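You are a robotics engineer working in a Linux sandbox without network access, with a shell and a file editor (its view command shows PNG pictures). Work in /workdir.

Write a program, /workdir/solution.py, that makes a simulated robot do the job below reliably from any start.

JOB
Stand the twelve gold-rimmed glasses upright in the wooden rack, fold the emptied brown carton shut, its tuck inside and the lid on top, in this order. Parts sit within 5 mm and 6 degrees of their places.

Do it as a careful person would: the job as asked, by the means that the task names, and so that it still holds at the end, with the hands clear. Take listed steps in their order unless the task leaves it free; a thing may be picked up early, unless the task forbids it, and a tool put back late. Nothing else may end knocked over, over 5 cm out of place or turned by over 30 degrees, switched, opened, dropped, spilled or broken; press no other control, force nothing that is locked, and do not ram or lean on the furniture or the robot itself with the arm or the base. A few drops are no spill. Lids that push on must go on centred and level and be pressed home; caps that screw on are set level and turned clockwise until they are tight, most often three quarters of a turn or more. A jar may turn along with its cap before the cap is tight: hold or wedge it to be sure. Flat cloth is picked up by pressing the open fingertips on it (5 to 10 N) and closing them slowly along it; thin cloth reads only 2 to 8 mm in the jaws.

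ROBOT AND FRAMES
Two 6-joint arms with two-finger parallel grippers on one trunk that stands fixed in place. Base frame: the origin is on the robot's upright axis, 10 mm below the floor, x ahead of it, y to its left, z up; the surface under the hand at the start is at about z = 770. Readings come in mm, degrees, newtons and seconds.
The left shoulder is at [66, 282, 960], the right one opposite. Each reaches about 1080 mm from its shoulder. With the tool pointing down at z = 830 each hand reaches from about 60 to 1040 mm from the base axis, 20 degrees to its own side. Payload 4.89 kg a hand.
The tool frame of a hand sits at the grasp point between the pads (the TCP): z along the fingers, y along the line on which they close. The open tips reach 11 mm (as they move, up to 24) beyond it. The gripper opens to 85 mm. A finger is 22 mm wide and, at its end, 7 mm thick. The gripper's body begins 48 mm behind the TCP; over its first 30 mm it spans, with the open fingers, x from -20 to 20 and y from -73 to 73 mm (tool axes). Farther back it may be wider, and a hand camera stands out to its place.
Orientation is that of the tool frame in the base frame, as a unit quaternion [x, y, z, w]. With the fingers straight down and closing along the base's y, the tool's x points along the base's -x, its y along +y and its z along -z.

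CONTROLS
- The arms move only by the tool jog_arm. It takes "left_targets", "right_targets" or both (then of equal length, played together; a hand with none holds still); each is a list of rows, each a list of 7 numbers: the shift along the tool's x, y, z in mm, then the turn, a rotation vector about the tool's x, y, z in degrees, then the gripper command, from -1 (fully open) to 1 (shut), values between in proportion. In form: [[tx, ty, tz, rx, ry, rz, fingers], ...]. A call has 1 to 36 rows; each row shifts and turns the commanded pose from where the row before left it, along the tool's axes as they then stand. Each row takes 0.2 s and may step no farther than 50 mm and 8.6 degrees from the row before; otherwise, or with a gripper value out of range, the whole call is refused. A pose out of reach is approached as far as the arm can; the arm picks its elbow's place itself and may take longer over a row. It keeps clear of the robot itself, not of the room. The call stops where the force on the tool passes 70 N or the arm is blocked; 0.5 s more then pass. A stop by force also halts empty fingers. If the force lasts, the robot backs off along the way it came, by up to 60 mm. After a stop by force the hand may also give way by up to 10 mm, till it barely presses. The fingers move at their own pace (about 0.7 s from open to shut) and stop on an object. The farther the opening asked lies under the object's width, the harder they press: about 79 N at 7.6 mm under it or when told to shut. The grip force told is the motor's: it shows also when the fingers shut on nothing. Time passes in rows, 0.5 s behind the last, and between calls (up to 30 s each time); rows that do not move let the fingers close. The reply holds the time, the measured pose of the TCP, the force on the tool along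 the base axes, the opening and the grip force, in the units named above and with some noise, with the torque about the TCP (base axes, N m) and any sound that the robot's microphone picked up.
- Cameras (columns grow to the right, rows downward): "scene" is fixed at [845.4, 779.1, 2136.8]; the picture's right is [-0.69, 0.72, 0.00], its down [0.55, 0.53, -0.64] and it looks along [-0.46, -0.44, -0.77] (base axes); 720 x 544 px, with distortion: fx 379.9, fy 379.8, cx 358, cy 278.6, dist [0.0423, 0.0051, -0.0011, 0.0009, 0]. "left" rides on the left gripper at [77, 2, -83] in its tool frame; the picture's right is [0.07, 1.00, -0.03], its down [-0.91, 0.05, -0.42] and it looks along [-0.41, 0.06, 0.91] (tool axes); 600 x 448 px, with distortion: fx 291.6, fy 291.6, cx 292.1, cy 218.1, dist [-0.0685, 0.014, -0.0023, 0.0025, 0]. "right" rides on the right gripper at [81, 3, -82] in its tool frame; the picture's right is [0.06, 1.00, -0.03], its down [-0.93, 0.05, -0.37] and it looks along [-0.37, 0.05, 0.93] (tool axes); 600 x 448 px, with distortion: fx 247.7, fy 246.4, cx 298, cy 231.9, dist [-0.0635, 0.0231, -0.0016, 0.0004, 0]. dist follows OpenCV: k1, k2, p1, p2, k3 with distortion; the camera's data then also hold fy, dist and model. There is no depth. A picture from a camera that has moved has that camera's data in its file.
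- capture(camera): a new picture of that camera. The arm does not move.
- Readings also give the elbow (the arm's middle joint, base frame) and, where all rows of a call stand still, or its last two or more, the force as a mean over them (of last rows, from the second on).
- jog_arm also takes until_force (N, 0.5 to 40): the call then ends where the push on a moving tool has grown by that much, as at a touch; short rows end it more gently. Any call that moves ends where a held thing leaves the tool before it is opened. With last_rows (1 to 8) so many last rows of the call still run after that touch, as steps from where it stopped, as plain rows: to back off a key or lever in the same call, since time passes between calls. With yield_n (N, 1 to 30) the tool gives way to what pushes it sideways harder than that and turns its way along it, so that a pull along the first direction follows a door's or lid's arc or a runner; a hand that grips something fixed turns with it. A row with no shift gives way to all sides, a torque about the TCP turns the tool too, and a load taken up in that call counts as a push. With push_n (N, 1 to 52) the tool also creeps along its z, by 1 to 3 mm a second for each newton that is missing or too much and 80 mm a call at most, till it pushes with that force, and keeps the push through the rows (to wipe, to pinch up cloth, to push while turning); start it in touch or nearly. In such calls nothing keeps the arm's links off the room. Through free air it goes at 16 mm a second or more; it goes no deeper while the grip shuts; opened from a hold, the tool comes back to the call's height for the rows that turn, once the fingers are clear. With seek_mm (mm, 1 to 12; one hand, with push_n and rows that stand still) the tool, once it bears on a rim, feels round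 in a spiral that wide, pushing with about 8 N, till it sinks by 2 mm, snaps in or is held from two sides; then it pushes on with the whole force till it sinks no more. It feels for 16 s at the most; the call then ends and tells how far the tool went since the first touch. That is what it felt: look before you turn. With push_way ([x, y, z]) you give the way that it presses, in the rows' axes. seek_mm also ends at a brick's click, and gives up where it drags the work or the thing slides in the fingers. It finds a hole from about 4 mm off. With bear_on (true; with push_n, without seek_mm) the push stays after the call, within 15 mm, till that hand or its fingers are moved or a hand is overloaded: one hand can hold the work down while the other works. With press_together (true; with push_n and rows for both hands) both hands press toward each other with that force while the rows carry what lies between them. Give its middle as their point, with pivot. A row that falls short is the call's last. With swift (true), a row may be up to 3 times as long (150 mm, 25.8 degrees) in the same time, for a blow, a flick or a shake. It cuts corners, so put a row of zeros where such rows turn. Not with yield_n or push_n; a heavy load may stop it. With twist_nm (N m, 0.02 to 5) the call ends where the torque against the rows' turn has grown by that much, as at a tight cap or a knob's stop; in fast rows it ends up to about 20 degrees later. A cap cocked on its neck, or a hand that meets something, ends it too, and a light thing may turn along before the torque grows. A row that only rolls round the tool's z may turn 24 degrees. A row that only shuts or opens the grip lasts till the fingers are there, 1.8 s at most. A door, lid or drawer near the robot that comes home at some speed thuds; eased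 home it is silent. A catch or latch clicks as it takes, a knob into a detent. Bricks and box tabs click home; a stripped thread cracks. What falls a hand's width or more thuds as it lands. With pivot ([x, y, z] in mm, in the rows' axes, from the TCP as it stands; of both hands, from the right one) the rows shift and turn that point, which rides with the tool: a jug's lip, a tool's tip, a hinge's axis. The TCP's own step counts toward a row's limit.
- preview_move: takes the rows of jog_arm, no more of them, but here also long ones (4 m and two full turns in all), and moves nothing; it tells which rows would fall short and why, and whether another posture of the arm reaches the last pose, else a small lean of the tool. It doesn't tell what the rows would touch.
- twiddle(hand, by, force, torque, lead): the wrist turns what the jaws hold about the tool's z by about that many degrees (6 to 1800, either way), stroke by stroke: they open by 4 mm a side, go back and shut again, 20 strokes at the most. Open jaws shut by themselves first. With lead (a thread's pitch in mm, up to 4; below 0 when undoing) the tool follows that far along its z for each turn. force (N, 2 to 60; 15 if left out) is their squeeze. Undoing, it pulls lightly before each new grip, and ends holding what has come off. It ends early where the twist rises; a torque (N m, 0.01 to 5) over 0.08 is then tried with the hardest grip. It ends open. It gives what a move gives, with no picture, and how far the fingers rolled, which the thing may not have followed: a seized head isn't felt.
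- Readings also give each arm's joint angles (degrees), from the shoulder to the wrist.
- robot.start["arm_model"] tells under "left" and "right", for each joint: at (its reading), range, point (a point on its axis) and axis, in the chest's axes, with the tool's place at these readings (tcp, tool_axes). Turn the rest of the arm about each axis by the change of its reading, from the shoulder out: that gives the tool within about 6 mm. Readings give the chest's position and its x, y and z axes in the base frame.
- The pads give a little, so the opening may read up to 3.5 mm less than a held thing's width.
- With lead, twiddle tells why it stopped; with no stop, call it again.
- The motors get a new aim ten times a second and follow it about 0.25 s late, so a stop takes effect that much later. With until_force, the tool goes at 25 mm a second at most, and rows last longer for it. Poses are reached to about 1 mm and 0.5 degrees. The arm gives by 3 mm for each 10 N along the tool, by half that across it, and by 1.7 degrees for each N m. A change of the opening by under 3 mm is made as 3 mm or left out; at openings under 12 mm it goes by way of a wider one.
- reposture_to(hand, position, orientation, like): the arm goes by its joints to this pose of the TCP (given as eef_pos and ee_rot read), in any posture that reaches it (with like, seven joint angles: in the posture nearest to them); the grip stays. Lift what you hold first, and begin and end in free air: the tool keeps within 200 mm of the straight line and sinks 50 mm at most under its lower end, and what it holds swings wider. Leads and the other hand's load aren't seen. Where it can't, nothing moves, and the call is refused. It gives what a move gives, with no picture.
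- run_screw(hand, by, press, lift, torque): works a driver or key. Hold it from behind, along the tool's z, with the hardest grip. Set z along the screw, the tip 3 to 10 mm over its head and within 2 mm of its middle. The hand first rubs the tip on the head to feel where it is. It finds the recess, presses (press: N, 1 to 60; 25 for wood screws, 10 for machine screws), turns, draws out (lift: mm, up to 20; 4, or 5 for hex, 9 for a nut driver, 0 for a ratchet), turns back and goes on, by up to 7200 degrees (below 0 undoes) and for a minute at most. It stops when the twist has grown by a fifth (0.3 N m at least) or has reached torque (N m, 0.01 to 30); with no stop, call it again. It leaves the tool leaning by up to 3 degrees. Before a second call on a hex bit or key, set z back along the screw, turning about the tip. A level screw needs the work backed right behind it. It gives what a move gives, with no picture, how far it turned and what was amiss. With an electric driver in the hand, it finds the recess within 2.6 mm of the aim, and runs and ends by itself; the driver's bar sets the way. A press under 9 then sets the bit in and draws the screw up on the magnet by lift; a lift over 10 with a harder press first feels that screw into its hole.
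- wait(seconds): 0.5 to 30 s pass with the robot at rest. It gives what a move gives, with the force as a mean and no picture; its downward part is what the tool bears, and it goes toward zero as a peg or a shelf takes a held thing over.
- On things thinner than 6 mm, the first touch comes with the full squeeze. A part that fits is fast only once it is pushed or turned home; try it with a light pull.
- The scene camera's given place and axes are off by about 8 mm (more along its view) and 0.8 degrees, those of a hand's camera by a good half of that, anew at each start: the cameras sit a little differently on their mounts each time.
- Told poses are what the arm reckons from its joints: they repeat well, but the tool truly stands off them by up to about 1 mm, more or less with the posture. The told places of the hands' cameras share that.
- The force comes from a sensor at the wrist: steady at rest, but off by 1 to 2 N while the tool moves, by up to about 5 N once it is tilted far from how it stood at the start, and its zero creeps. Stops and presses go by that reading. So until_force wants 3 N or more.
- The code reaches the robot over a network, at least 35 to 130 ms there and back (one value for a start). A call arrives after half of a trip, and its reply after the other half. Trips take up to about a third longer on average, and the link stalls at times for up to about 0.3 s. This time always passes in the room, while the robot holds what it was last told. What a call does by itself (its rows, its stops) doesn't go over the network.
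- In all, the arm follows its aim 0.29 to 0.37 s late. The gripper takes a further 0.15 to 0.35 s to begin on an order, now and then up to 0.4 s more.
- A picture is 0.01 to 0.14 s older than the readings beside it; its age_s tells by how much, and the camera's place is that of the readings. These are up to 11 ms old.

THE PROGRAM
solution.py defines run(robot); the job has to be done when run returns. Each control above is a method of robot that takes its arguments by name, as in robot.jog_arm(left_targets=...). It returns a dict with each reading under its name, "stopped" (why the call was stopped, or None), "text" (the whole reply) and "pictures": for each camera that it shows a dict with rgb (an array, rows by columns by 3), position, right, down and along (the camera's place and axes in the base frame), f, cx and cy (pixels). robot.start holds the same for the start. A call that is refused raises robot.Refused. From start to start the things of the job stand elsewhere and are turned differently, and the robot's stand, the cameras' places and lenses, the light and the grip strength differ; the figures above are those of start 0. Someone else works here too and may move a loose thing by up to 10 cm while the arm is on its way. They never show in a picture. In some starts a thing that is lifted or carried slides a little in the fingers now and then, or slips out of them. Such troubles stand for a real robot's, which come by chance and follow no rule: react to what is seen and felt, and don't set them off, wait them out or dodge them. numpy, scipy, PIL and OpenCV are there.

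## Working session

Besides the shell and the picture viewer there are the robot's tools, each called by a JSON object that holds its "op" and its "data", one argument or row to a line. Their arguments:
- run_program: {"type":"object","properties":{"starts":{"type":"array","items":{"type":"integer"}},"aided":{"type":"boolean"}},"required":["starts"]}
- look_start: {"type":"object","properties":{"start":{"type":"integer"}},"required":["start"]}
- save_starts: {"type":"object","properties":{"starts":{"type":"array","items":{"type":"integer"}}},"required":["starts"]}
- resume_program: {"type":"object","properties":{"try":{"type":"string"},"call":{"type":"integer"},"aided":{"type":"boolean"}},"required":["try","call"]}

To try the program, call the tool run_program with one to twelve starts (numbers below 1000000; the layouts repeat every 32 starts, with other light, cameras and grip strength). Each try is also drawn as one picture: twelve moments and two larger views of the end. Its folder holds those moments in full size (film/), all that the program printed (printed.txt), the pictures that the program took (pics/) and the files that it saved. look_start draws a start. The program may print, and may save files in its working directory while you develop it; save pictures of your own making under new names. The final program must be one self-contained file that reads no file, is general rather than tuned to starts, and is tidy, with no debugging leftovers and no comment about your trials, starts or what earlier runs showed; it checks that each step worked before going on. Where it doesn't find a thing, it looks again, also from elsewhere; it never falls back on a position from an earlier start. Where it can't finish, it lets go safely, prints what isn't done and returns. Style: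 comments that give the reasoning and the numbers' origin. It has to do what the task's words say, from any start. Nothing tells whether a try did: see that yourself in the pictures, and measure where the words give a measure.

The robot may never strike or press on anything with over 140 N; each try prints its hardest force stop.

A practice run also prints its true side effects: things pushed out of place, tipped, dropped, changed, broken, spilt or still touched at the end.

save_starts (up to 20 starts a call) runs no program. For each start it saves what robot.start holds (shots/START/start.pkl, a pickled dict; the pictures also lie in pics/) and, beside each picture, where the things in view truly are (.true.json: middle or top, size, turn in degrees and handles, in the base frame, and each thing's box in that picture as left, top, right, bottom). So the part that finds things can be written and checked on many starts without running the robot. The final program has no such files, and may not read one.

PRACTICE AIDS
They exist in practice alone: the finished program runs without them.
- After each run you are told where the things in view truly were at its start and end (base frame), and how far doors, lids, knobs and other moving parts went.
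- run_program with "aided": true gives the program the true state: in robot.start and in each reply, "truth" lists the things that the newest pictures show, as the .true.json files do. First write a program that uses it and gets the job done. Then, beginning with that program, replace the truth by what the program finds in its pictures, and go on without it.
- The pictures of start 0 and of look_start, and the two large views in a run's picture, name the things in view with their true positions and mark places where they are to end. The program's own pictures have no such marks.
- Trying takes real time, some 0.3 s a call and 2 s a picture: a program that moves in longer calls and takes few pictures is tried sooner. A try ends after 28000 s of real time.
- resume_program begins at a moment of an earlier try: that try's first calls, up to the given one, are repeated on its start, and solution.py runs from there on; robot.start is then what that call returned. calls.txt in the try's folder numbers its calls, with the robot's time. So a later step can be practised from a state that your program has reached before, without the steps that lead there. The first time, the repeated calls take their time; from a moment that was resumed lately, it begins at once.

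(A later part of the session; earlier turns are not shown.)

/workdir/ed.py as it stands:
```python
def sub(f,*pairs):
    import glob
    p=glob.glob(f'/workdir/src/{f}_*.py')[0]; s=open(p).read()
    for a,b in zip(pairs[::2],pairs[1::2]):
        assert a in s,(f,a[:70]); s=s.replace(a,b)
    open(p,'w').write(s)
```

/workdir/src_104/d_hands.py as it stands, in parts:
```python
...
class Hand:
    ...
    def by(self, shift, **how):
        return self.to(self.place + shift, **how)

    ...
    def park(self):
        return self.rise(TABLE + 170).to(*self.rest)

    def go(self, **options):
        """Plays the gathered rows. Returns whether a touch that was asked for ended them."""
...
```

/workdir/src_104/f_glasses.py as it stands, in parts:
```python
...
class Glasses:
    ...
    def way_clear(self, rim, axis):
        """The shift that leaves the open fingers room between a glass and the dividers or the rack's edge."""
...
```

```bash
cd /workdir && cat src/f_glasses.py
```

```text
# --------------------------------------------------------------------------------- the glasses

STANDING = 0.72  # A glass can be taken from inside up to a tilt of 44 degrees; this is its cosine.
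ON_RIM = -0.95  # Within 18 degrees of upturned it can be taken by its foot.
# Three rounds of views from all sides, as the left tool's twist and lean: up to 45 degrees off plumb.
LOOKS = (((90, -15), (0, -10), (-90, -15), (-150, -5)), ((-120, 0), (-45, -25), (45, -25), (120, 0)),
         ((70, 0), (20, 20), (-20, -25), (-70, 0)))


class Glasses:
    """Knows where each glass is, and moves them between carton, rack and table.

    A glass is struck off these lists when work on it begins, so after any trouble it is looked for anew.
    """

    def __init__(self, scene):
        self.scene, self.left, self.right = scene, scene.left, scene.right
        self.rack, self.carton, self.size = scene.rack, scene.carton, scene.size
        self.height = GLASS_HEIGHT * self.size
        self.upright, self.upturned = [], []  # Seats in the carton.
        self.racked = set()  # Seats in the rack.
        self.loose = []  # Rim and axis of those that are anywhere else.

    def seated(self, seat):
        """Where the rim of a glass is that stands in a pocket."""
        return self.rack.at(pocket(seat) + (GLASS_HEIGHT - POCKET_DEPTH) * Z)

    def clear(self):
        """The height of a hand whose glass passes 16 mm over those in the rack."""
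        return self.seated(SEATS[0])[2] + self.height + 16

    def sort(self):
        """Tells upright glasses from upturned ones: only theirs is a rim level with the dividers."""
        views = [self.scene.locate(self.left, self.carton, rz(self.carton.yaw + twist) @ ry(lean) @ DOWN)
                 for twist, lean in ((40, 8), (0, 0), (-40, 8))]
        for seat in SEATS:
            plain = np.mean([find_rim(view, self.carton.at(cell(seat)), self.size, 3)[2] for view in views])
            (self.upright if plain > 0.8 else self.upturned).append(seat)  # A rim that shows whole scores 1.

    def shares(self, for_left):
        """The free pockets for the left hand (so many nearest to it) and for the right, farthest first."""
        def farthest(hand, seats):
            return sorted(seats, key=lambda seat: hand.spare(self.seated(seat)))

        free = farthest(self.left, set(SEATS) - self.racked)
        split = len(free) - for_left
        return free[split:], farthest(self.right, free[:split])

    def take_from_inside(self, hand, view, rim, axis=Z):
        """Lifts an upright glass clear of its neighbours by spreading the fingers 30 mm inside it."""
        rim, _, plain = find_rim(view, rim, self.size, 12, axis)
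        if plain < PLAIN:
            raise Trouble("a glass is not where it was")
        tool = turn(np.degrees(np.cross(Z, axis))) @ hand.tool
        hand.to(rim + 29 * axis, tool).arrive().to(rim + 28 * axis, tool)
        if hand.feel(-34 * axis, step=5):
            raise Trouble("the fingers did not get into a glass")
        hand.grip(GLASS_RIM * self.size - 28)  # The fingers' backs meet the wall 4 mm short of this.
        hand.load = Load(hand, rim, axis, 0)
        if not hand.holds():
            raise Trouble("the fingers found no glass")
        hand.by((self.height + 22) * Z, step=12)

    def stand_in_rack(self, hand, tool):
        """Lowers the held glass into a free pocket; tool is an orientation in which it hangs upright."""
        lefts, rights = self.shares(len(self.upright) + (hand is self.left))
        seat = (lefts if hand is self.left else rights)[0]
        tool = turn(np.degrees(np.cross(tool @ hand.load.axis, Z))) @ tool
        hold = tool @ hand.load.point
        hand.rise(self.clear() - hold[2], step=20)
        self.scene.approach(hand, self.rack, lambda: (at_height(self.seated(seat), self.clear()) - hold, tool))
        home = self.seated(seat) - hold
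        if hand.to(at_height(home, hand.place[2]), tool).feel(home + 17 * Z - hand.place, force=6, step=5):
            raise Trouble("a glass met something over its pocket")
        hand.settle()
        # A foot has 3 mm of play in its pocket, so tries 4 mm apart can't pass it by.
        for shift in np.vstack([np.zeros(3), 4 * around(6)]):
            if not hand.to(at_height(home + shift, hand.place[2]), tool).feel(home + shift - 10 * Z - hand.place):
                raise Trouble("no glass met the pocket's floor")
            if hand.place[2] < home[2] + 5:
                break
            hand.by(12 * Z)
        else:
            raise Trouble("a glass did not go into its pocket")
        hand.release()
        view = hand.by(45 * Z, step=15).by(40 * Z).look()
        self.scene.follow(view, self.rack)
        if not self.stands(view, seat):
            raise Trouble("a glass does not stand in its pocket")
        self.racked.add(seat)

    def stands(self, view, seat):
        """Whether a rim shows over a pocket; one whose foot rode on the edge would be 12 mm off."""
        rim, _, plain = find_rim(view, self.seated(seat), self.size, 8)
        return plain > PLAIN and apart(rim, self.seated(seat)) < 6

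    def put_down(self, hand):
        """Sets the held glass on the free table, upright, upturned or lying as is nearest to the hold."""
        load = hand.load
        spot = next(spot for spot in self.scene.yard() if all(apart(spot, rim) > 65 for rim, _ in self.loose))
        tool = leaning(self.scene.home.yaw - 90, (load.slant() + 45) % 90 - 45)
        hold = tool @ load.point
        if (tool @ load.axis)[2] < STANDING:  # The left hand is to take it next, even if it rolls by 35 mm.
            spot = max((spot - mm * X for mm in range(0, 130, 10)),
                       key=lambda nearer: min(self.left.spare(at_height(nearer, self.clear())), 50))
        hand.over(spot - hold, self.clear() - hold[2], tool, step=25).to(spot - hold + (self.height + 15) * Z, step=20)
        if not hand.feel(-(self.height + 25) * Z, step=4):
            raise Trouble("no glass met the table")
        hand.release()
        rim = hand.place + hold
        hand.by(45 * Z, step=15).rise(self.clear())
        return rim, tool @ load.axis

    def rack_upright(self):
        seat = self.upright.pop()
        hand, tool = self.left, rz(self.carton.yaw) @ DOWN
        hand.rise(self.clear() - 10)
        view = self.scene.approach(hand, self.carton, lambda: (self.carton.at(cell(seat)) + 70 * Z, tool, 3))
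        self.take_from_inside(hand, view, self.carton.at(cell(seat)))
        self.stand_in_rack(hand, tool)

    def make_room(self, seat):
        """Shifts an upturned glass to where the fingers fit round it; returns its top there, in the carton's axes.

        In its cell only the corners are free, and only for the fingertips' own corners. That weak
        hold takes it to the middle of a double cell, or else out onto the open front wall.
        """
        hand, carton, width = self.left, self.carton, GLASS_FOOT * self.size

        def above(local, height):
            tool = leaning(carton.yaw - 44, 45)
            return carton.at(local) + height * Z - tool @ [-11, 0, tip(width)], tool

        start = cell(seat)
        hand.rise(self.clear() - 10).to(*above(start, 60), width + 4)
        self.scene.approach(hand, carton, lambda: above(start, 35))
        depth = 11 * self.size + 4
        hand.to(*above(start, 3)).by(-8 * Z, step=4).fingers(width + 0.3).to(*above(start, -depth), step=3.1)
        # A small wiggle lets the fingers slide off the dividers' edges, on which they bear with some 10 N.
        for shift in (X, -2 * X, X + Y, -2 * Y, Y):
            hand.by(1.5 * rz(carton.yaw - 44) @ shift)
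        if hand.go(until_force=30) or abs(hand.grip(width - 6) / self.size - 38) > 1.4:  # The pads give by 1 mm.
            hand.fingers(width + 5).go()
            raise Trouble("the fingertips missed an upturned glass")
        hand.load = Load(hand, carton.at(start) - self.height * Z, -Z, width + 5)
        if seat[0] < 2 and (1 - seat[0], seat[1]) not in self.upturned + self.upright:
            end, lift = cell((0.5, seat[1])), 3
        else:
            end, lift = np.array([-120, -CELL_WIDTH / 2, CARTON_TOP]), self.height + 11
        hand.to(hand.measured()[0] + lift * Z, step=12).pause().by(carton.at(end) - carton.at(start), step=12).pause()
        if hand.feel((1 - lift) * Z, force=12, step=5) and hand.place[2] > above(end, 5 - depth)[0][2] + 8:
            raise Trouble("something lies before the carton")
        hand.release()
        hand.by(15 * Z)
        return end

    def take_by_foot(self, top, axis=-Z):
        """Lifts a free upturned glass with the left hand, by the upper 22 mm."""
        hand, heading, width = self.left, self.carton.yaw - 85, GLASS_FOOT * self.size
        tool = turn(np.degrees(np.cross(-Z, axis))) @ leaning(heading, 30)
        place = top - tool @ [-11, 0, tip(width)] - 5 * rz(heading) @ X
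        if hand.to(place - 10 * axis, tool, width + 14).feel(32 * axis, force=12, step=5):
            raise Trouble("the fingers did not get round an upturned glass")
        hand.grip(width - 5)
        hand.load = Load(hand, top + self.height * axis, axis, width + 14)
        if not hand.holds():
            raise Trouble("the fingers missed an upturned glass")
        hand.by((self.height + 20) * Z, step=15)

    def hand_over(self):
        """Passes a glass, lying nearly level, from the left hand at its foot to the right at its rim.

        This is done over the free table. The glass points 5 degrees up and the right hand 25 down,
        which keeps both wrists well above the table.
        """
        left, right = self.left, self.right
        front = min(self.scene.yard()[0][0] + 45, self.carton.corners()[:, 0].min())
        meeting = np.array([max(front - 80, 440), -12, self.scene.table + 105])  # Open fingers span 73 mm a side.
        left.over(meeting + 50 * Y, max(left.place[2], self.clear() - 10))
        for lean in (-60, -95):
            tool = leaning(90, min(left.load.slant() + lean, 0))
            left.to(meeting - tool @ left.load.point, tool)
        left.arrive()
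        rim, axis = left.place + left.tool @ left.load.point, left.tool @ left.load.axis
        tool = leaning(90, 65)
        view = right.to(rim - 60 * tool[:, 2], tool, 60).look()
        seen, seen_axis, plain = find_rim(view, rim, self.size, 14, axis, held=True)
        # It can only have slid square to the jaws' line, x. Across the line of sight one view is good to 4 mm.
        if plain > PLAIN and abs((seen - rim) @ unit(np.cross(X, rim - view.frame()[0]))) > 6:
            rim, axis = np.r_[rim[0], seen[1:]], seen_axis
        width = GLASS_RIM * self.size
        right.to(rim - 45 * tool[:, 2], tool).to(rim - 5 * tool[:, 2], step=15).grip(width - 8)
        right.load = Load(right, rim, axis, width + 8)
        right.load.point[1] = right.load.axis[1] = 0  # The jaws centre it.
        if not right.holds():
            raise Trouble("the right hand missed the glass")
        left.release()
        left.by(-50 * left.tool[:, 2]).to(*left.rest).go()
        right.to(meeting + [0, -20, 60], rz(-90) @ ry(-20) @ DOWN)

    def turn_into_rack(self):
        self.hand_over()
        # Turned 45 degrees to the rack, the fingers open between the neighbouring glasses.
        self.stand_in_rack(self.right, rz(self.rack.yaw + 45) @ ry(-20) @ DOWN)
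        self.right.park().go()

    def rack_upturned(self):
        self.take_by_foot(self.carton.at(self.make_room(self.upturned.pop(0))))
        self.turn_into_rack()

    @staticmethod
    def astride(hand, axis):
        """Fingers down and across a lying glass, with the camera toward its foot if the wrist rolls so far."""
        tool = rz(np.degrees(np.arctan2(axis[1], axis[0]))) @ DOWN
        return tool if -160 < hand.sense * angles(tool)[2] < 120 else tool @ rz(180)

    def way_clear(self, rim, axis):
        """The shift that leaves the open fingers room between a glass and the dividers or the rack's edge."""
        middle, on_end = rim - self.height / 2 * axis, axis[2] < ON_RIM
        for thing, above in ((self.carton, CARTON_TOP - 20), (self.rack, RACK_TOP + 15)):
            u, v, w = thing.local(middle)
            beyond = thing.half[0] + 46 + 26 * abs(axis @ rz(thing.yaw) @ Y)  # They spread across a lying glass.
            if w < above and abs(v) < thing.half[1] + 45 and abs(u) < beyond - 11:
                if abs(v) < thing.half[1] and u > 26:
                    end = beyond
                else:
                    end = -26 if on_end and thing.covers(middle) else -beyond  # The middle of a double cell will do.
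                return thing.at([end, v, w]) - middle
        return np.zeros(3)

    def drag(self, middle, heading, shift):
        """Slides a glass along, under half-open fingers that bear on it with 5 N."""
        hand, tool = self.left, self.astride(self.left, heading)
        if not hand.over(middle, self.clear(), tool, 18).to(middle + 70 * Z, step=20).feel(-38 * Z):
            raise Trouble("the fingers did not meet a glass")
        hand.pause(3).by(shift, step=4).go(push_n=5)
        hand.settle().by(40 * Z, step=15)

    def take_by_side(self, hand, rim, axis):
        """Lifts a lying glass from above, 16 mm from its foot."""
        tool, free = self.astride(hand, axis), GLASS_RIM * self.size + 16
        place = rim - (self.height - 16) * axis + 9 * Z  # The tips end 6 mm over its ground.
        hand.over(place, max(self.clear(), place[2] + 75), tool, free).to(place + 75 * Z, step=20)
        if hand.feel(-75 * Z, step=4) and hand.by(2 * Z).place[2] > place[2] + 8:
            raise Trouble("the fingers did not get round a lying glass")
        hand.grip(GLASS_FOOT * self.size - 8)
        hand.load = Load(hand, rim, axis, free)
        hand.load.point[1] = hand.load.axis[1] = 0  # The jaws centre it.
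        if not hand.holds():
            raise Trouble("the fingers missed a lying glass")
        hand.rise(self.clear(), step=15)

    def rack_loose(self):
        rim, axis = self.loose.pop()
        if axis[2] > STANDING:
            hand = self.right if self.right.spare(rim + 90 * Z) > 0 else self.left
            tool = rz(self.rack.yaw) @ DOWN
            view = hand.over(rim, max(self.clear(), rim[2] + 70), tool, 3).to(rim + 70 * Z).look()
            self.take_from_inside(hand, view, rim, axis)
            self.stand_in_rack(hand, tool)
            hand.park().go()
            return
        middle, on_end = rim - self.height / 2 * axis, axis[2] < ON_RIM
        shift = self.way_clear(rim, axis)
        if np.linalg.norm(shift) > 10:
            self.drag(middle, shift if on_end else axis, shift)
            self.look_for_one(self.left, middle + shift)
            self.left.park().go()
            return
        if on_end:
            self.left.over(rim, max(self.clear(), rim[2] + self.height + 50), leaning(self.carton.yaw - 85, 30))
            self.take_by_foot(rim - self.height * axis, axis)
        else:
            hand = max((self.left, self.right), key=lambda hand: min(hand.spare(at_height(middle, self.clear())), 15))
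            self.take_by_side(hand, rim, axis)
            if hand is self.right or hand.load.slant() < 0:  # The camera would be in the right hand's way.
                self.look_for_one(hand, self.put_down(hand)[0])
                hand.park().go()
                return
        self.turn_into_rack()

    def missing(self):
        return len(SEATS) - len(self.upright) - len(self.upturned) - len(self.racked) - len(self.loose)

    def poses(self):
        """Middle and axis of all the glasses on the lists."""
        known = self.loose + [(self.seated(seat), Z) for seat in self.racked]
        known += [(self.carton.at(cell(seat)), Z) for seat in self.upright]
        known += [(self.carton.at(cell(seat)) - self.height * Z, -Z) for seat in self.upturned]
        return np.array([np.r_[rim - self.height / 2 * axis, axis] for rim, axis in known])

    def enlist(self, middle, axis):
        """Puts a glass that was found on the list to which it belongs."""
        axis = np.sign(axis[2]) * Z if abs(axis[2]) > 0.99 else axis
        seat = min(SEATS, key=lambda seat: apart(self.carton.at(cell(seat)), middle))
        if abs(axis[2]) == 1 and np.linalg.norm(self.carton.at(cell(seat)) - middle - self.height / 2 * Z) < 8:
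            (self.upright if axis[2] > 0 else self.upturned).insert(0, seat)
        else:
            self.loose.append((middle + self.height / 2 * axis, axis))

    def look_round(self, hand, point, looks):
        hand.rise(self.clear() + 70, gap=0)
        aim = np.array([max(point[0], 470), point[1], self.scene.table + 30])  # Any nearer folds the elbow up.
        return [hand.look_at(aim, 310, rz(hand.sense * twist) @ ry(lean) @ DOWN) for twist, lean in looks]

    def probe(self, hand, point):
        """The height at which the shut fingers, coming down to a point, touch something; else minus infinity."""
        high = self.clear() + 60
        if hand.spare(at_height(point, high)) < 0:
            high = self.clear()
        touched = hand.over(point, high, DOWN).feel(point + tip(0) * Z - hand.place, step=5)
        height = hand.lowest() if touched else -np.inf
        hand.rise(high).go()
        return height

    def search_cells(self):
        """Puts a glass on the lists if one stands between the dividers, which hide most of its outline.

        The three likeliest places are tried: a foot can be felt there, or else a rim seen.
        """
        hand, carton, known = self.left, self.carton, self.poses()
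        fields = cue_fields(self.look_round(hand, carton.place, LOOKS[0]), known, self.size, 1.5)
        tops = carton.at([cell((row, column)) for row in [*np.linspace(0, 1, 27), 2] for column in range(4)])
        tops = tops[cdist(tops[:, :2], known[:, :2]).min(1) > GLASS_RIM * self.size]
        poses = [np.hstack(np.broadcast_arrays(tops - self.height / 2 * Z, axis)) for axis in (Z, -Z)]
        scores = np.max([likeness(fields, way_up, self.size) for way_up in poses], 0)
        for _ in range(3):
            top = tops[scores.argmax()]
            if abs(self.probe(hand, top - 8 * Z) - top[2]) < 4:
                self.enlist(top - self.height / 2 * Z, -Z)
                return True
            rim, _, plain = find_rim(hand.look(), top, self.size, 12)
            if plain > 0.8:
                self.enlist(rim - self.height / 2 * Z, Z)
                return True
            scores[np.linalg.norm(tops - top, axis=1) < 25] = -1
        return False

    def look_for_one(self, hand, area):
        """Puts a glass on the lists if one shows within 14 cm of a point, and fresh views or a touch agree."""
        steps = np.arange(-140, 141, 5)
        table = (at_height(area, self.scene.table) + steps[:, None, None] * X + steps[:, None] * Y).reshape(-1, 3)
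        # It may also lie on the rack or on the carton, or have sunk some way between the dividers.
        grounds = np.vstack([table] + [table[thing.covers(table)] * [1, 1, 0] + thing.at((thing.top - sunk) * Z) * Z
                                       for thing, sunk in ((self.rack, 3), (self.carton, 3), (self.carton, 15))])
        views, guesses = [], []
        for looks in LOOKS:
            views += self.look_round(hand, area, looks)
            pose, score = find_glass(views, grounds, self.poses(), self.size, guesses)
            middle, axis = pose[:3], pose[3:]
            plain = guesses and apart(middle, area) < 10 and score > LIKE
            if plain or looks is LOOKS[-1] and self.borne_out(hand, middle, axis, score):
                self.enlist(middle, axis)
                return True
            guesses, area = guesses + [pose], middle
        return False

    def borne_out(self, hand, middle, axis, score):
        """Whether a faint outline is a glass that is partly hidden; an upright one's rim never is."""
        if axis[2] > STANDING or hand.spare(at_height(middle, self.clear())) < 0:
            return score > 0.75 * LIKE
        top = self.probe(hand, middle + 14 * Z) if score > 0.4 * LIKE else -np.inf
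        on_dividers = abs(top - self.carton.at(CARTON_TOP * Z)[2]) < 3 and axis[2] > ON_RIM
        return 0 < top - middle[2] < 42 and not on_dividers  # Its top is 21 to 39 mm above its middle.

    def count_racked(self):
        views = [self.scene.locate(self.right, self.rack, rz(self.rack.yaw + twist) @ DOWN) for twist in (-30, 30)]
        self.racked = {seat for seat in SEATS if any(self.stands(view, seat) for view in views)}
        self.right.park().go()
```

```bash
cd /workdir && cat src/g_carton.py src/h_job.py
```

```text
# ---------------------------------------------------------------------------------- the carton

FRONT_CREASE, BACK_CREASE = np.array([-CARTON_HALF[0], 0, 2]), np.array([CARTON_HALF[0], 0, 2])
RAISED = 35  # The front is let go at this angle, where its spring is too weak to tip the carton.
WIDE_OPEN = 173  # At this angle of the lid the fingertips behind it are 3 mm over the table.
LID_HOLD = 75  # The v at which the left hand holds the lid: far left, to leave room for the rack.


def ray(angle):
    """A direction square to the creases, in the carton's axes: 0 is toward the robot, 90 up."""
    return ry(angle) @ -X


class Folder:
    """Pulls and folds the carton."""

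    def __init__(self, scene):
        self.scene, self.left, self.right = scene, scene.left, scene.right
        self.carton, self.size = scene.carton, scene.size

    def touching(self, tool, local, outward):
        """The pose in which the shut fingertips touch a point of a face; tool is in the carton's axes."""
        middle = tip(0) * tool[:, 2]
        foremost = np.min((FINGERTIPS @ tool.T - middle) @ outward)
        yaw = rz(self.carton.yaw)
        return self.carton.at(local) - yaw @ (middle + foremost * outward), yaw @ tool

    def pinching(self, angle, stretch=0):
        """The pose that holds the tuck's left tab square to wall and flap, these raised by an angle."""
        crease = self.carton.at(FRONT_CREASE + (FRONT_WALL + FLAP + stretch) * ray(angle) + 1.5 * CELL_WIDTH * Y)
        tool = rz(self.carton.yaw) @ ry(angle + 1) @ rz(-90) @ DOWN
        return crease - (tip(0) + 7) * tool[:, 2], tool

    def pinch(self):
        """Takes hold of the tuck with the left hand, which also bends it square."""
        hand, carton = self.left, self.carton
        hand.rise(self.scene.table + 170)
        self.scene.approach(hand, carton, lambda: (carton.at([-130, 50, 190]), self.pinching(0)[1], 40))
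        place, tool = self.pinching(0)
        hand.to(place + 30 * Z, tool).arrive().to(place + 25 * Z, tool).to(place, step=12)
        hand.load = Load(hand, place, Z, 14, "tuck")
        if not 0.7 < hand.grip(0) < 4:  # The squeezed card reads 1.5 mm.
            raise Trouble("the fingers missed the tuck")

    def pull(self, shift):
        self.carton.place = self.carton.place + shift
        self.left.to(*self.pinching(3), step=10, swing=2).pause(2).go()

    def press(self, hand, height, part):
        """Bears on a part that should then lie at a height; under 15 N the fingers give by some 2 mm."""
        hand.bear_down(15)
        if abs(hand.lowest() + 2 - self.carton.at(height * Z)[2]) > 5:
            raise Trouble(f"the {part} does not lie flat")

    def pin(self, hand, tool, viewpoint, v):
        """Holds the carton down where two dividers cross; empty, it tips sooner than its creases bend."""
        if not self.scene.follow(hand.to(*self.touching(tool, viewpoint, Z), 0).look(), self.carton, 15):
            raise Trouble("the carton did not stay in place")
        hand.to(*self.touching(tool, [26, v, CARTON_TOP + 30], Z)).by(-27 * self.size * Z, step=15)
        self.press(hand, CARTON_TOP, "carton")

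    def propping(self, angle, clear=2):
        """The right fingertips under the front, raised by an angle; they flatten with it.

        They begin 19 mm from the flap's end and slide to 13 mm past its crease, so the wall rises first.
        """
        along = np.interp(angle, (RAISED, 75, 90, 180), (34, 10, 10, 29))
        sideways = np.interp(angle, (120, 180), (30, 38))  # At 30 the wrist passes between trunk and left arm.
        forward = np.interp(angle, (RAISED, 75, 120, 180), (46, 30, 30, 15))
        outward = ray(angle - 90)
        local = FRONT_CREASE + FRONT_WALL * ray(min(angle, 90)) + along * ray(angle) + clear * outward - 25 * Y
        return self.touching(oriented(sideways, -forward, -15), local, outward)

    def raise_front(self):
        """Lifts the front by the pinched tuck until the right hand can prop it from below."""
        left, right = self.left, self.right
        self.pin(right, oriented(35, 0, 0), [10, -60, 180], -CELL_WIDTH)
        # Drawn taut: with 1 mm of slack wall and flap would sag by 15 degrees, and bend the tuck by half that.
        for angle, stretch in np.linspace((4, 1), (RAISED, 4), 9):
            left.to(*self.pinching(angle, stretch))
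        left.go()
        place, tool = self.propping(RAISED, 13)  # A touch would bend the tuck while that is pinched.
        before = place + 50 * rz(self.carton.yaw) @ ray(RAISED)
        right.over(before, self.carton.at(155 * Z)[2], tool).arrive().to(before, tool).to(place, tool, step=15).go()
        left.release()
        left.by(-35 * left.tool[:, 2], step=12).go()

    def fold_flap(self):
        right = self.right
        self.pin(self.left, rz(-90) @ DOWN, [0, 50, 180], 0)
        for angle in np.linspace(RAISED, 180, 108):
            right.to(*self.propping(angle))
        self.press(right, FLAP_TOP, "flap")

    def behind_lid(self, angle):
        """The left fingertips behind the lid, near its end, when it is raised by an angle.

        The open back stands anywhere from half up to flat. This path starts behind the flat one,
        stands the lid up, and then folds the wall with it, so it gathers the back wherever it is.
        """
        wall = min(angle, 90)
        # A low lid's edge would jam under the fingers' sloping backs, so they meet it with their flat sides.
        tool = oriented(np.interp(angle, (20, 70), (-25, 0)), 0, np.interp(angle, (30, 80), (-90, -155)))
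        length, below = (np.interp(angle, (100, 130), ends) for ends in ((LID, LID - 2), (27, 14)))
        local = BACK_CREASE + BACK_WALL * ray(90 + wall) + length * ray(angle) - below * ray(wall) + LID_HOLD * Y
        return self.touching(tool, local, ray(wall + 90))

    def fold_lid(self):
        left, carton = self.left, self.carton
        clear = carton.at(200 * Z)[2] + 30
        place, tool = self.behind_lid(WIDE_OPEN)
        back = rz(carton.yaw) @ X
        left.rise(clear).arrive().over(place - 40 * back, clear, tool).to(place + 10 * back + 100 * Z, step=25)
        if left.feel(-100 * Z, force=6, step=5):
            raise Trouble("something is in the way behind the lid")
        for angle in np.linspace(WIDE_OPEN, 2, 108):
            left.to(*self.behind_lid(angle))
        self.press(left, LID_TOP, "lid")
        self.right.by(40 * Z, step=10)
        for twist in (0, 25, -25):
            tool = rz(carton.yaw) @ oriented(25, 0, twist)
            view = self.right.look_at(carton.at([0, -20, LID_TOP]), 290, tool)
            found = self.scene.sight(view, ShutCarton(carton.place, carton.yaw, carton.size), 6)
            if found and agreement(view, found, found.front, reach=5) > 0.5:
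                carton.place, carton.yaw = found.place, found.yaw
                return
        raise Trouble("the flap did not stay under the lid")

    def stays_shut(self):
        """Whether the front's top edge still shows in its place, on the strip that the rack leaves free."""
        shut = ShutCarton(self.carton.place, self.carton.yaw, self.size)
        strip = shut.front & (shut.points[:, 1] > LID_HOLD - 20)
        views = [self.left.look_at(shut.at([-60, LID_HOLD, LID_TOP]), 260, rz(shut.yaw) @ oriented(-15, 0, twist))
                 for twist in (0, -25)]
        self.left.park().go()
        return any(agreement(view, shut, strip, reach=5) > 0.5 for view in views)
# ------------------------------------------------------------------------------------- the job

MIDDLE = [(1, 1), (1, 2)]  # The wall between these pockets is the rack's only handle.


class Job:
    """The steps in their order. Each takes up from the state that is known, so it can follow a recovery."""

    def __init__(self, link):
        self.link, self.left, self.right = link, link.left, link.right
        self.scene = Scene(link)
        self.glasses = self.folder = self.fold_before = None
        self.shut = False  # Folded, and held so by the left hand or the rack.
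        self.holding_lid = self.weighted = False

    def find(self):
        scene = self.scene
        scene.survey()
        glasses = Glasses(scene)
        glasses.sort()
        shares = tuple(zip((self.left, self.right), glasses.shares(len(glasses.upright))))
        shift = self.nearer(lambda shift: all(hand.spare(at_height(glasses.seated(seat), glasses.clear()) + shift) > 0
                                              for hand, seats in shares for seat in seats))
        scene.home = Rack(scene.rack.place + shift, scene.rack.yaw, scene.size)
        # Folding needs room: the right wrist from the jug behind the rack, the left hand behind the
        # lid, where only the place that the lid has left is sure to be free.
        self.fold_before = min(scene.rack.place[0] - 40, scene.carton.place[0] - 130)
        self.glasses, self.folder = glasses, Folder(scene)

    def nearer(self, enough):
        """The shortest shift toward the robot, along the carton's side, that is enough."""
        for distance in range(0, 330, 10):
            shift = distance * rz(self.scene.carton.yaw) @ -X
            if enough(shift):
                break
        return shift

    def beside_rack(self, limit):
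        """The shift sideways, up to a limit, that leaves 20 mm between the carton's track and the rack."""
        carton = self.scene.carton
        room = -(carton.local(self.scene.rack.corners())[:, 1].max() + CARTON_HALF[1]) * carton.size
        return np.clip(20 - room, -limit, limit) * rz(carton.yaw) @ Y

    def take_rack(self):
        """Grips the rack with the right hand; glasses in its middle pockets wait on the table meanwhile."""
        scene, glasses, hand, rack = self.scene, self.glasses, self.right, self.scene.rack
        hand.rise(glasses.clear())
        for seat in sorted(glasses.racked & set(MIDDLE)):
            view = scene.approach(hand, rack, lambda: (glasses.seated(seat) + 75 * Z, rz(rack.yaw) @ DOWN, 3))
            glasses.racked.remove(seat)
            glasses.take_from_inside(hand, view, glasses.seated(seat))
            glasses.loose.append(glasses.put_down(hand))
        gap = 44 * rack.size
        scene.approach(hand, rack, lambda: (rack.at(140 * Z), rz(rack.yaw) @ DOWN, gap))
        hand.to(rack.at(RACK_TOP * Z) + (tip(gap) + 70) * Z, rz(rack.yaw) @ DOWN)
        if not hand.feel(-65 * Z, step=10):
            hand.feel(-22 * Z, step=2)
        if abs(hand.place[2] - tip(gap) - rack.at((RACK_TOP - POCKET_DEPTH) * Z)[2]) > 4:
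            raise Trouble("the fingers did not get into the rack's pockets")
        if abs(hand.by(2 * Z).grip(0) - 23.6 * rack.size) > 4:  # The wall's width at the pads' edges.
            hand.grip(gap)
            raise Trouble("the fingers missed the rack")
        hand.load = Load(hand, rack.place, Z, gap, "rack")

    def set_rack(self, goal):
        """Lowers the held rack to a place, until some 12 N show that it rests there, and lets go."""
        hand, rack = self.right, self.scene.rack
        tool = rz(goal.yaw) @ DOWN
        place = goal.place - tool @ hand.load.point
        hand.to(at_height(place, hand.place[2]), tool, step=10, swing=4).arrive()
        if not hand.feel(place - 10 * Z - hand.place, force=12, step=2) or abs(hand.place[2] - place[2]) > 4:
            raise Trouble("the rack did not come to rest")
        hand.release()
        hand.rise(goal.place[2] + 140, step=15).go()
        rack.place, rack.yaw = goal.place.copy(), goal.yaw

    def draw_near(self, points):
        """Pulls the carton until the left hand can lift a glass at some points of it; returns whether it had to."""
        carton, height = self.scene.carton, self.glasses.clear() - 5

        def enough(shift):
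            return all(self.left.spare(at_height(carton.at(point), height) + shift) > 0 for point in points)

        if self.shut or enough(0):
            return False
        self.folder.pinch()
        self.folder.pull(self.nearer(enough) - 10 * X + self.beside_rack(40))
        self.left.to(*self.folder.pinching(0)).release()
        self.scene.locate(self.left, carton, DOWN)
        return True

    def rack_stray(self):
        """Works on a loose glass. One that lies too far back on the carton first rides nearer with it."""
        glasses, carton = self.glasses, self.scene.carton
        rim, axis = glasses.loose[-1]
        local = carton.local(rim + glasses.way_clear(rim, axis))
        if abs(local[1]) < CARTON_HALF[1] and self.draw_near([local + 50 * X]):  # Its foot may point away.
            glasses.loose.pop()
            glasses.look_for_one(self.left, carton.at(local))
            self.left.park().go()
        else:
            glasses.rack_loose()

    def bring_in_reach(self):
        scene, glasses = self.scene, self.glasses
        self.draw_near([cell(seat) for seat in glasses.upright + glasses.upturned])
        if scene.moved(scene.rack, scene.home) > 9 and not self.weighted:
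            self.left.park().go()
            self.take_rack()
            self.right.by(8 * Z, step=2)
            self.set_rack(scene.home)
            self.right.park().go()

    def unpack(self):
        glasses = self.glasses
        for _ in range(len(SEATS) - len(glasses.racked) + 5):  # A stray glass may have to be shifted first.
            if glasses.missing():
                raise Trouble("a glass was not found")
            if len(glasses.racked) == len(SEATS):
                return
            if glasses.loose:
                self.rack_stray()
                continue
            self.bring_in_reach()
            if glasses.upright:
                glasses.rack_upright()
            else:
                glasses.rack_upturned()
        raise Trouble("a glass could not be got hold of")

    def rack_on_lid(self):
        """The rack as it is to stand: across the carton, 10 mm beside the left hand's fingers."""
        carton = self.scene.carton
        place = carton.at([-20, LID_HOLD - RACK_HALF[0] - 20 / carton.size, LID_TOP])
        return Rack(place, carton.yaw + 90, carton.size)

    def fold(self):
        carton, folder = self.scene.carton, self.folder

        def enough(shift):
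            shift = shift + self.beside_rack(120)
            poses = ((self.right, self.rack_on_lid().at([0, -31, 150]), DOWN),
                     (self.left, *folder.pinching(RAISED)), (self.left, *folder.behind_lid(WIDE_OPEN)))
            return carton.place[0] + shift[0] < self.fold_before and all(
                hand.spare(place + shift, tool) > (0 if hand is self.right else 30) for hand, place, tool in poses)

        folder.pinch()
        # The right hand only gets under a front that doesn't point left, so the pull also turns it.
        carton.yaw = max(carton.yaw, 0)
        folder.pull(self.nearer(enough) + self.beside_rack(120))
        folder.raise_front()
        folder.fold_flap()
        folder.fold_lid()
        self.shut = self.holding_lid = True

    def weigh_down(self):
        """Stands the rack on the lid. It turns 80 mm nearer, clear of the jug, and comes in from the side."""
        hand, carton, goal = self.right, self.scene.carton, self.rack_on_lid()
        self.take_rack()
        hand.by(12 * Z, step=3).rise(goal.place[2] + hand.load.point[2] + 22, step=8)
        hand.by(80 * rz(carton.yaw) @ -X, step=10).to(hand.place, rz(goal.yaw) @ DOWN, swing=4)
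        hand.to(carton.at(carton.local(hand.place) * [1, 0, 1] + carton.local(goal.place) * Y), step=10)
        self.set_rack(goal)
        self.weighted = True

    def leave_lid(self):
        way = rz(self.scene.carton.yaw)
        self.holding_lid = False
        self.left.by(way @ [0, 10, 20], step=4).by(way @ [0, 70, 40]).park().go()

    def work(self):
        if not self.glasses:
            self.find()
        glasses = self.glasses
        if not self.shut:
            self.unpack()
            self.fold()
        if not self.weighted:
            self.weigh_down()
        if self.holding_lid:
            while glasses.loose and glasses.loose[-1][1][2] > STANDING:
                glasses.rack_loose()
            self.leave_lid()
        self.unpack()
        glasses.count_racked()
        if glasses.missing():
            raise Trouble("not all glasses stand in the rack")
        self.shut = self.folder.stays_shut()

    def free(self, hand):
        """Puts down what a hand holds and takes it out of the way."""
        hand.rows = []
        hand.settle()
        if hand.holds() and hand.load.name == "glass":
            self.glasses.put_down(hand)
        elif hand.holds() and hand.load.name == "rack":
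            hand.by(8 * Z, step=2)
            self.set_rack(self.scene.home)
        else:
            if hand.load:
                hand.release()
            with contextlib.suppress(OutOfReach):
                hand.by(-40 * hand.tool[:, 2], step=10).go()
        hand.park().go()

    def free_hands(self):
        """Frees both hands, an empty one first; one that holds the lid stays."""
        hands = [self.right] if self.holding_lid else [self.right, self.left]
        hemmed_in = []
        for hand in sorted(hands, key=lambda hand: (hand.holds(), hand is not self.link.moved_last)):
            try:
                self.free(hand)
            except Trouble:
                hemmed_in.append(hand)
        for hand in hemmed_in:  # The other arm has made way by now.
            self.free(hand)

    def recover(self):
        """Frees the hands and finds out anew where everything is, beginning where a glass was last."""
        scene, glasses = self.scene, self.glasses
        last = self.link.moved_last.measured()[0]
        self.free_hands()
        if not glasses:
            return
        glasses.loose = []
        glasses.count_racked()
        if not self.shut:
            scene.locate(self.left, scene.carton, DOWN)
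            while glasses.missing() > 0 and glasses.search_cells():
                pass
            self.left.park().go()
        for area in (last, scene.yard()[0], *scene.carton.at(np.outer((-40, 190, -260), X)), scene.home.at(-60 * Y)):
            hand = self.left if area[1] > 0 and not self.holding_lid else self.right
            if glasses.missing() > 0:
                while glasses.look_for_one(hand, area) and glasses.missing() > 0:
                    pass
                hand.park().go()
        if glasses.missing():
            raise Trouble("a glass was not found")

    def undone(self):
        """What is left of the job, in words."""
        left = len(SEATS) - (len(self.glasses.racked) if self.glasses else 0)
        parts = [f"{left} of the glasses are not in the rack"] if left else []
        return parts if self.shut and self.weighted else parts + ["the carton is not shut"]

    def give_up(self):
        if self.holding_lid:
            with contextlib.suppress(Trouble):
                self.free(self.right)
            with contextlib.suppress(Trouble):
                self.leave_lid()
        with contextlib.suppress(Trouble):
            self.free_hands()


def run(robot):
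    """Does the job; after a trouble it takes stock and goes on, unless it is the fourth at the same stage."""
    job = Job(Link(robot))
    stages = []
    while True:
        try:
            if stages:
                job.recover()
            job.work()
            break
        except Trouble as trouble:
            print("Trouble:", trouble)
            stages.append(job.undone())
            if stages.count(stages[-1]) == 4:
                job.give_up()
                break
    print("Not done: " + "; ".join(job.undone()) if job.undone() else "Done.")
```

```bash
cd /workdir && grep -n "TROUBLE\|DROP\|^==\| glass n\|REACH" runs/105_start109/log.txt | cut -c1-200 | head -80; echo; grep -n "TROUBLE\|DROP\| glass n\|REACH" runs/105_start113/log.txt | cut -c1-200 | tail -30; cat src/z_debug.py; cat build.py
```

```text
90:== rack_upright () after call 31
111:== rack_upright () after call 46
132:== rack_upright () after call 61
153:== rack_upright () after call 76
174:== rack_upright () after call 91
195:== rack_upright () after call 106
216:== rack_upturned () after call 121
238:DROP look<approach<stand_in_rack<turn_into_rack<rack_upturned<unp 11
239:!! TROUBLE rack_upturned Trouble('drop')
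240:== recover () after call 140
306:    glass n4 [565.1 108.3 784.9] [-95.4 -27.3 -12.5] q0.41 true (109, 0)
311:c186  r t380 look_at<look_round<look_for_one<recover [477.1 149.1 990.6] e [  3.8 -10.7  -1.2] F [ 0.  -1.6  0.2] gap 0.0   REACH
315:    glass n8 [ 650.3 -147.4  792. ] [-91.  -28.7 -29.9] q0.25 true (44, 0)
324:    glass n12 [566.5 108.4 784. ] [-96.3 -26.3  -5.2] q0.20 true (109, 0)
334:    glass n4 [ 686.9 -221.1  789.7] [-87.3 -40.3 -27.5] q0.43 true (124, 0)
343:    glass n8 [ 672.3 -177.8  785.5] [-91.1 -38.5 -14.8] q0.27 true (80, 0)
352:    glass n12 [ 671.8 -178.2  787.2] [-92.1 -38.3  -6.8] q0.33 true (79, 0)
365:    glass n4 [578.7  72.6 791.8] [-90.1 -18.5  39.4] q0.60 true (71, 0)
374:    glass n8 [543.4 315.4 784.3] [97.4 21.4  6.7] q0.32 true (128, 180)
383:    glass n12 [638.8 292.1 828. ] [-94.4 -25.2 -21.1] q0.30 true (54, 180)
396:    glass n4 [1027.3  170.5  796.3] [ 70.8  69.2 -14.3] q0.71 true (248, 180)
405:    glass n8 [1043.   165.5  788.3] [-66.   60.5 -44.5] q0.51 true (265, 180)
414:    glass n12 [1041.5  164.9  788.6] [-63.8  60.9 -47.1] q0.53 true (263, 180)
416:== rack_loose () after call 279
417:c280  l t609 feel<take_by_side<rack_loose<rack_stray<unpack<work [927.8 187.8 936.7] e [-123.7   32.5   56.7] F [-0.1 -0.8  0.2] gap 62.1   REACH
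418:!! TROUBLE rack_loose OutOfReach('a pose was out of reach')
419:== recover () after call 280
420:c281  l t611 free<free_hands<recover [926.2 188.4 946. ] e [ -1.4   0.6 -30.7] F [ 0.  -0.1  0.6] gap 62.1   REACH
484:    glass n4 [998.  119.8 788. ] [-66.7  65.3 -35.8] q0.59 true (227, 180)
493:    glass n8 [1047.7   67.7  789.4] [-60.   59.9 -53. ] q0.52 true (291, 180)
502:    glass n12 [1039.4  162.3  787.2] [-65.1  67.7 -34.5] q0.53 true (261, 180)
504:== rack_loose () after call 337
505:c338  l t738 feel<take_by_side<rack_loose<rack_stray<unpack<work [926.1 185.6 935.5] e [-123.6   34.    58.9] F [-0.6  0.2 -0.1] gap 62.1   REACH
506:!! TROUBLE rack_loose OutOfReach('a pose was out of reach')
507:== recover () after call 338
508:c339  l t739 free<free_hands<recover [924.6 185.4 945. ] e [ -1.5  -0.3 -30.5] F [ 0.  -0.5 -0.2] gap 62.1   REACH
572:    glass n4 [997.4 118.6 787.3] [-65.5  67.3 -34.5] q0.61 true (227, 180)
581:    glass n8 [1047.8   67.8  789.2] [-60.8  59.5 -52.5] q0.54 true (291, 180)
590:    glass n12 [1039.   162.3  787.1] [-65.2  67.9 -33.7] q0.54 true (261, 180)
592:== rack_loose () after call 395
593:c396  l t867 feel<take_by_side<rack_loose<rack_stray<unpack<work [926.4 185.  935.6] e [-122.9   33.4   59.2] F [-0.3 -0.1  0.3] gap 61.5   REACH
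594:!! TROUBLE rack_loose OutOfReach('a pose was out of reach')
595:c397  l t868 free<free_hands<give_up [925.4 185.5 945.4] e [ -0.8   0.7 -30.2] F [-0.1 -0.4 -0.1] gap 61.5   REACH

843:!! TROUBLE rack_upturned Trouble('drop')
1048:DROP look<approach<stand_in_rack<rack_loose<work 7
1049:!! TROUBLE rack_loose Trouble('drop')
1083:    glass n4 [ 573.2 -164.1  793.5] [-3.6  0.5 99.9] q0.76 true (1, 0)
1092:    glass n8 [ 572.1 -163.9  791.2] [ -0.   -0.1 100. ] q0.81 true (3, 0)
1101:    glass n4 [ 648.  -202.2  781.4] [91.4 36.2 18.3] q0.65 true (1, 86)
1110:    glass n8 [ 648.2 -202.4  781.8] [92.1 37.2 11.4] q0.59 true (1, 86)
1128:    glass n4 [ 541.7 -263.   779.3] [10.3 98.8 11.6] q0.84 true (3, 86)
1137:    glass n8 [ 541.4 -264.   780.9] [ 9.3 99.1  9.2] q0.71 true (1, 86)
1140:c771  l t1795 feel<take_by_side<rack_loose<rack_stray<unpack<work [ 540.1 -281.3  880.1] e [ 0.3 -0.4 16.7] F [ 1.4  0.3 -0.2] gap 64.3   REACH
1141:!! TROUBLE rack_loose OutOfReach('a pose was out of reach')
1176:    glass n4 [ 572.9 -162.8  790.6] [ -1.7  -0.4 100. ] q0.78 true (4, 0)
1185:    glass n8 [ 541.6 -263.4  781.4] [10.8 99.   8.5] q0.86 true (1, 86)
1194:    glass n12 [ 541.8 -263.2  781.8] [12.2 98.8  9.6] q0.85 true (1, 86)
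1203:    glass n4 [ 571.5 -163.1  790.2] [ 3.3  0.7 99.9] q0.80 true (4, 0)
1212:    glass n8 [ 572.9 -163.7  791. ] [-3.4 -1.  99.9] q0.81 true (3, 0)
1236:c838  l t1950 feel<take_by_side<rack_loose<rack_stray<unpack<work [ 539.3 -279.5  879.2] e [-0.5  0.5 15. ] F [ 1.4  0.7 -0.4] gap 64.3   REACH
1237:!! TROUBLE rack_loose OutOfReach('a pose was out of reach')
1271:    glass n4 [ 541.5 -263.5  781.3] [ 9.8 98.8 11.8] q0.75 true (1, 86)
1280:    glass n8 [ 541.2 -263.8  781.7] [10.3 98.9 10.7] q0.68 true (0, 86)
1283:c865  l t2012 feel<take_by_side<rack_loose<rack_stray<unpack<work [ 539.2 -281.6  879.4] e [-0.3 -0.9 15.5] F [ 1.4  0.7 -0.5] gap 64.3   REACH
1284:!! TROUBLE rack_loose OutOfReach('a pose was out of reach')
1318:    glass n4 [ 541.  -263.5  781.4] [10.2 99.   9.9] q0.76 true (1, 86)
1327:    glass n8 [ 541.4 -264.   782.2] [10.1 99.  10. ] q0.69 true (0, 86)
1330:c892  l t2075 feel<take_by_side<rack_loose<rack_stray<unpack<work [ 540.5 -281.2  879. ] e [ 0.8 -0.4 14.5] F [ 1.2  0.4 -0.1] gap 64.3   REACH
1331:!! TROUBLE rack_loose OutOfReach('a pose was out of reach')
1365:    glass n4 [ 541.5 -263.5  780.8] [12.2 98.6 11.6] q0.75 true (1, 86)
1374:    glass n8 [ 541.5 -264.   781.7] [10.5 99.   9.5] q0.67 true (1, 86)
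1377:c919  l t2136 feel<take_by_side<rack_loose<rack_stray<unpack<work [ 539.9 -280.   879.7] e [ 0.1  0.9 15.7] F [ 2.   0.5 -0.3] gap 64.3   REACH
1378:!! TROUBLE rack_loose OutOfReach('a pose was out of reach')
# ---- development only
import pickle, sys, traceback, time as _time
np.set_printoptions(precision=1, suppress=True, linewidth=250)
_LOG = open('log.txt', 'w')
def log(*a): print(*a, file=_LOG, flush=True)
_N = {'call': 0, 'pic': 0, 'truth': {}, 'job': None}
def _where():
    return '<'.join(f'{f.name}' for f in traceback.extract_stack()[::-1] if f.name[0] not in '_<' and f.filename == _where.__code__.co_filename and f.name not in ('run', 'go'))[:60]
_call0 = Link.call
def _call(self, control, **kw):
    r = _call0(self, control, **kw); _N['call'] += 1
    h = kw.get('camera') or ('left' if 'left_targets' in kw else 'right')
    if control == 'capture':
        _N['truth'] = r.get('truth', []); _N['pic'] += 1; hand = getattr(self, h, None); sc = _N['job'].scene
        pic = dict(r['pictures'][h]); pic['rgb'] = cv2.imencode('.png', pic['rgb'])[1]
        pickle.dump({'pic': pic, 'truth': r.get('truth', []), 'last': {k: v for k, v in r.items() if k not in ('pictures', 'truth')}, 'mount': hand and hand.mount.copy(),
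                     'known': _N['job'].glasses and _N['job'].glasses.poses(), 'things': [t and (t.place.copy(), t.yaw, t.size) for t in (sc.rack, sc.carton)]}, open(f"cap{_N['pic']:03d}_{h}.pkl", 'wb'))
        log(f"c{_N['call']} CAP {_N['pic']} {h} {_where()}", ' '.join((f"{t['name'].split()[-2][0]}{t['name'].split()[-1]}={t['now']}" if 'now' in t else f"C{t['centre']}{t['yaw']}/{t['tilt']}".replace('.0','').replace(' ','')) for t in r.get('truth', []) if t['name'].startswith('brown')))
    elif control == 'jog_arm':
        hand = getattr(self, h)
        log(f"c{_N['call']}  {h[0]} t{r['t']:.0f} {_where()}", hand.read('eef_pos'), 'e', hand.read('eef_pos') - hand.place, 'F', hand.read('force'), 'gap', r[h + '_finger_gap'], (r['stopped'] or '')[:90], r.pop('heard', ''), 'REACH' if 'out of reach' in r['text'] else '')
    return r
Link.call = _call
def _show(x):
    if isinstance(x, Thing): return f'{x.name}{x.place} {x.yaw:.1f} {x.size:.3f}'
    if isinstance(x, Hand): return x.side
    if isinstance(x, (float, np.floating)): return f'{x:.2f}'
    if isinstance(x, (tuple, list)) and len(x) < 13: return '(' + ' '.join(map(_show, x)) + ')'
    return str(x) if isinstance(x, (np.ndarray, int, bool, np.bool_, type(None))) and np.size(x) < 13 else '.'
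def _spy(f, name, out):
    def _w(*a, **k):
        r = f(*a, **k); log('    ' + name, out(r, *a, **k)); return r
    return _w
refine = _spy(refine, 'fit', lambda r, v, t, **k: f'{_show(t)} q{r:.2f} seen{v.sees(t.edges()[0]).mean():.2f}')
adjust = _spy(adjust, 'adjust', lambda r, s, a, b, m: f'{r:.2f} n{len(s)} {_show(a)} {_show(b)} {m} {[round(agreement(v, t), 2) for v, t, _ in s]}'.replace('np.float64', ''))
find_rim = _spy(find_rim, 'rim', lambda r, v, c, s, sp, axis=Z, **k: f'{_where()[:24]} at {c} off {r[0] - c} tilt {np.degrees(r[1] - axis)} q{r[2]:.2f}')
find_glass = _spy(find_glass, 'glass', lambda r, v, *a: f"n{len(v)} {r[0][:3]} {r[0][3:] * 100} q{r[1]:.2f} true " + str(min(((round(np.linalg.norm(t['centre'] - r[0][:3])), t['tilt']) for t in _N['truth'] if 'shot' in t['name']), default=0)))
Hand.lowest = _spy(Hand.lowest, 'lowest', lambda r, h: f"{(r - _N['job'].scene.table) / _N['job'].scene.size:.1f}")
_init0 = Job.__init__
def _init(self, link): _N['job'] = self; _init0(self, link)
Job.__init__ = _init
def _plain(o): return {k: v for k, v in vars(o).items() if not isinstance(v, (Hand, Link, Scene, Thing, Glasses, Folder, Load))}
def _state():
    j = _N['job']; s = j.scene
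    return {n: _plain(o) for n, o in dict(job=j, scene=s, left=j.left, right=j.right, rack=s.rack, carton=s.carton, home=s.home, glasses=j.glasses, folder=j.folder).items()}
def _mark(cls, name):
    f = getattr(cls, name)
    def _w(self, *a, **k):
        log(f"== {name} {_show(a)} after call {_N['call']}")
        pickle.dump(_state(), open(f"state{_N['call']:04d}.pkl", 'wb'))
        try: return f(self, *a, **k)
        except Trouble as t: log('!! TROUBLE', name, repr(t)); raise
    setattr(cls, name, _w)
for _c, _ns in ((Job, 'fold weigh_down take_rack recover'), (Glasses, 'rack_upright rack_upturned rack_loose'), (Folder, 'raise_front fold_flap fold_lid')):
    for _n in _ns.split(): _mark(_c, _n)
def watch():
    g0 = Hand.go
    def go(s, **k):
        had = bool(s.rows); r = g0(s, **k)
        if had and watch.on: s.link.call("capture", camera="right"); s.link.call("capture", camera="left")
        return r
    Hand.go = go; watch.on = True
def _restore(robot, state, call):
    start = dict(robot.start); start['pictures'] = {h: robot.capture(camera=h)['pictures'][h] for h in ('left', 'right')}
    start['arm_model'] = {'left': {'point': [[60, 420, 0]]}, 'right': {'point': [[60, -420, 0]]}}; start.setdefault('chest position', [0, 0, 960])
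    class _R:
        def __getattr__(s, n): return start if n == 'start' else getattr(robot, n)
    j = Job(Link(_R())); s = j.scene; s.rack = Rack(Z, 0, 1); s.home = Rack(Z, 0, 1); vars(s.home).update(copy.deepcopy(state.get('home', state['rack']))); s.carton = Carton(Z, 0, 1); _N['call'] = call + 2
    for n, o in dict(job=j, scene=s, left=j.left, right=j.right, rack=s.rack, carton=s.carton).items(): vars(o).update(state[n])
    j.glasses, j.folder = Glasses(s), Folder(s); vars(j.glasses).update(state['glasses']); vars(j.folder).update(state['folder'])
    j.left.rows = []; j.right.rows = []; j.left.settle(); j.right.settle()
    return j
# usage: build.py [final | dev | resume RUN CALL 'python statements using job']
import sys,glob,pickle
mode=sys.argv[1] if len(sys.argv)>1 else 'dev'
parts=sorted(glob.glob('/workdir/src/[a-y]_*.py'))+([] if mode=='final' else ['/workdir/src/z_debug.py'])
s='\n\n'.join(open(p).read() for p in parts)
if mode=='resume':
    run,call,code=sys.argv[2],int(sys.argv[3]),sys.argv[4]
    st=open(f'/workdir/runs/{run}/state{call:04d}.pkl','rb').read()
    body='\n'.join('        '+l for l in code.split('\n'))
    s+=f'\ndef run(robot):\n    job=_restore(robot,pickle.loads({st!r}),{call})\n    try:\n{body}\n    except Trouble as t: print("Trouble",t)\n'
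if mode=='dev' and len(sys.argv)>2: s+='\n'+open(sys.argv[2]).read()
compile(s,'solution.py','exec'); open('/workdir/solution.py','w').write(s)
```

```bash
cd /workdir && cat > /tmp/e.py <<'EOF'
from ed import sub
sub('f', """        shift = self.way_clear(rim, axis)
        if np.linalg.norm(shift) > 10:
""", """        self.right.park().by(min(middle[1] + 100, 0) * Y).go()  # The two wrists need some 22 cm between them.
        shift = self.way_clear(rim, axis)
        if np.linalg.norm(shift) > 10:
""")
EOF
PYTHONPATH=. python3 /tmp/e.py && grep -n "^==" runs/105_start113/log.txt | tail -14 && python3 build.py resume 105_start113 770 'job.work(); print(job.undone())' && ls runs/105_start109 | grep -v "pkl" 
```

```text
1002:== take_rack () after call 667
1038:== rack_loose () after call 697
1050:== recover () after call 705
1113:== rack_loose () after call 747
1139:== rack_loose () after call 770
1142:== recover () after call 771
1214:== rack_loose () after call 821
1235:== rack_loose () after call 837
1238:== recover () after call 838
1282:== rack_loose () after call 864
1285:== recover () after call 865
1329:== rack_loose () after call 891
1332:== recover () after call 892
1376:== rack_loose () after call 918
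calls.txt
film
film.png
log.txt
pics
printed.txt
solution.py
```

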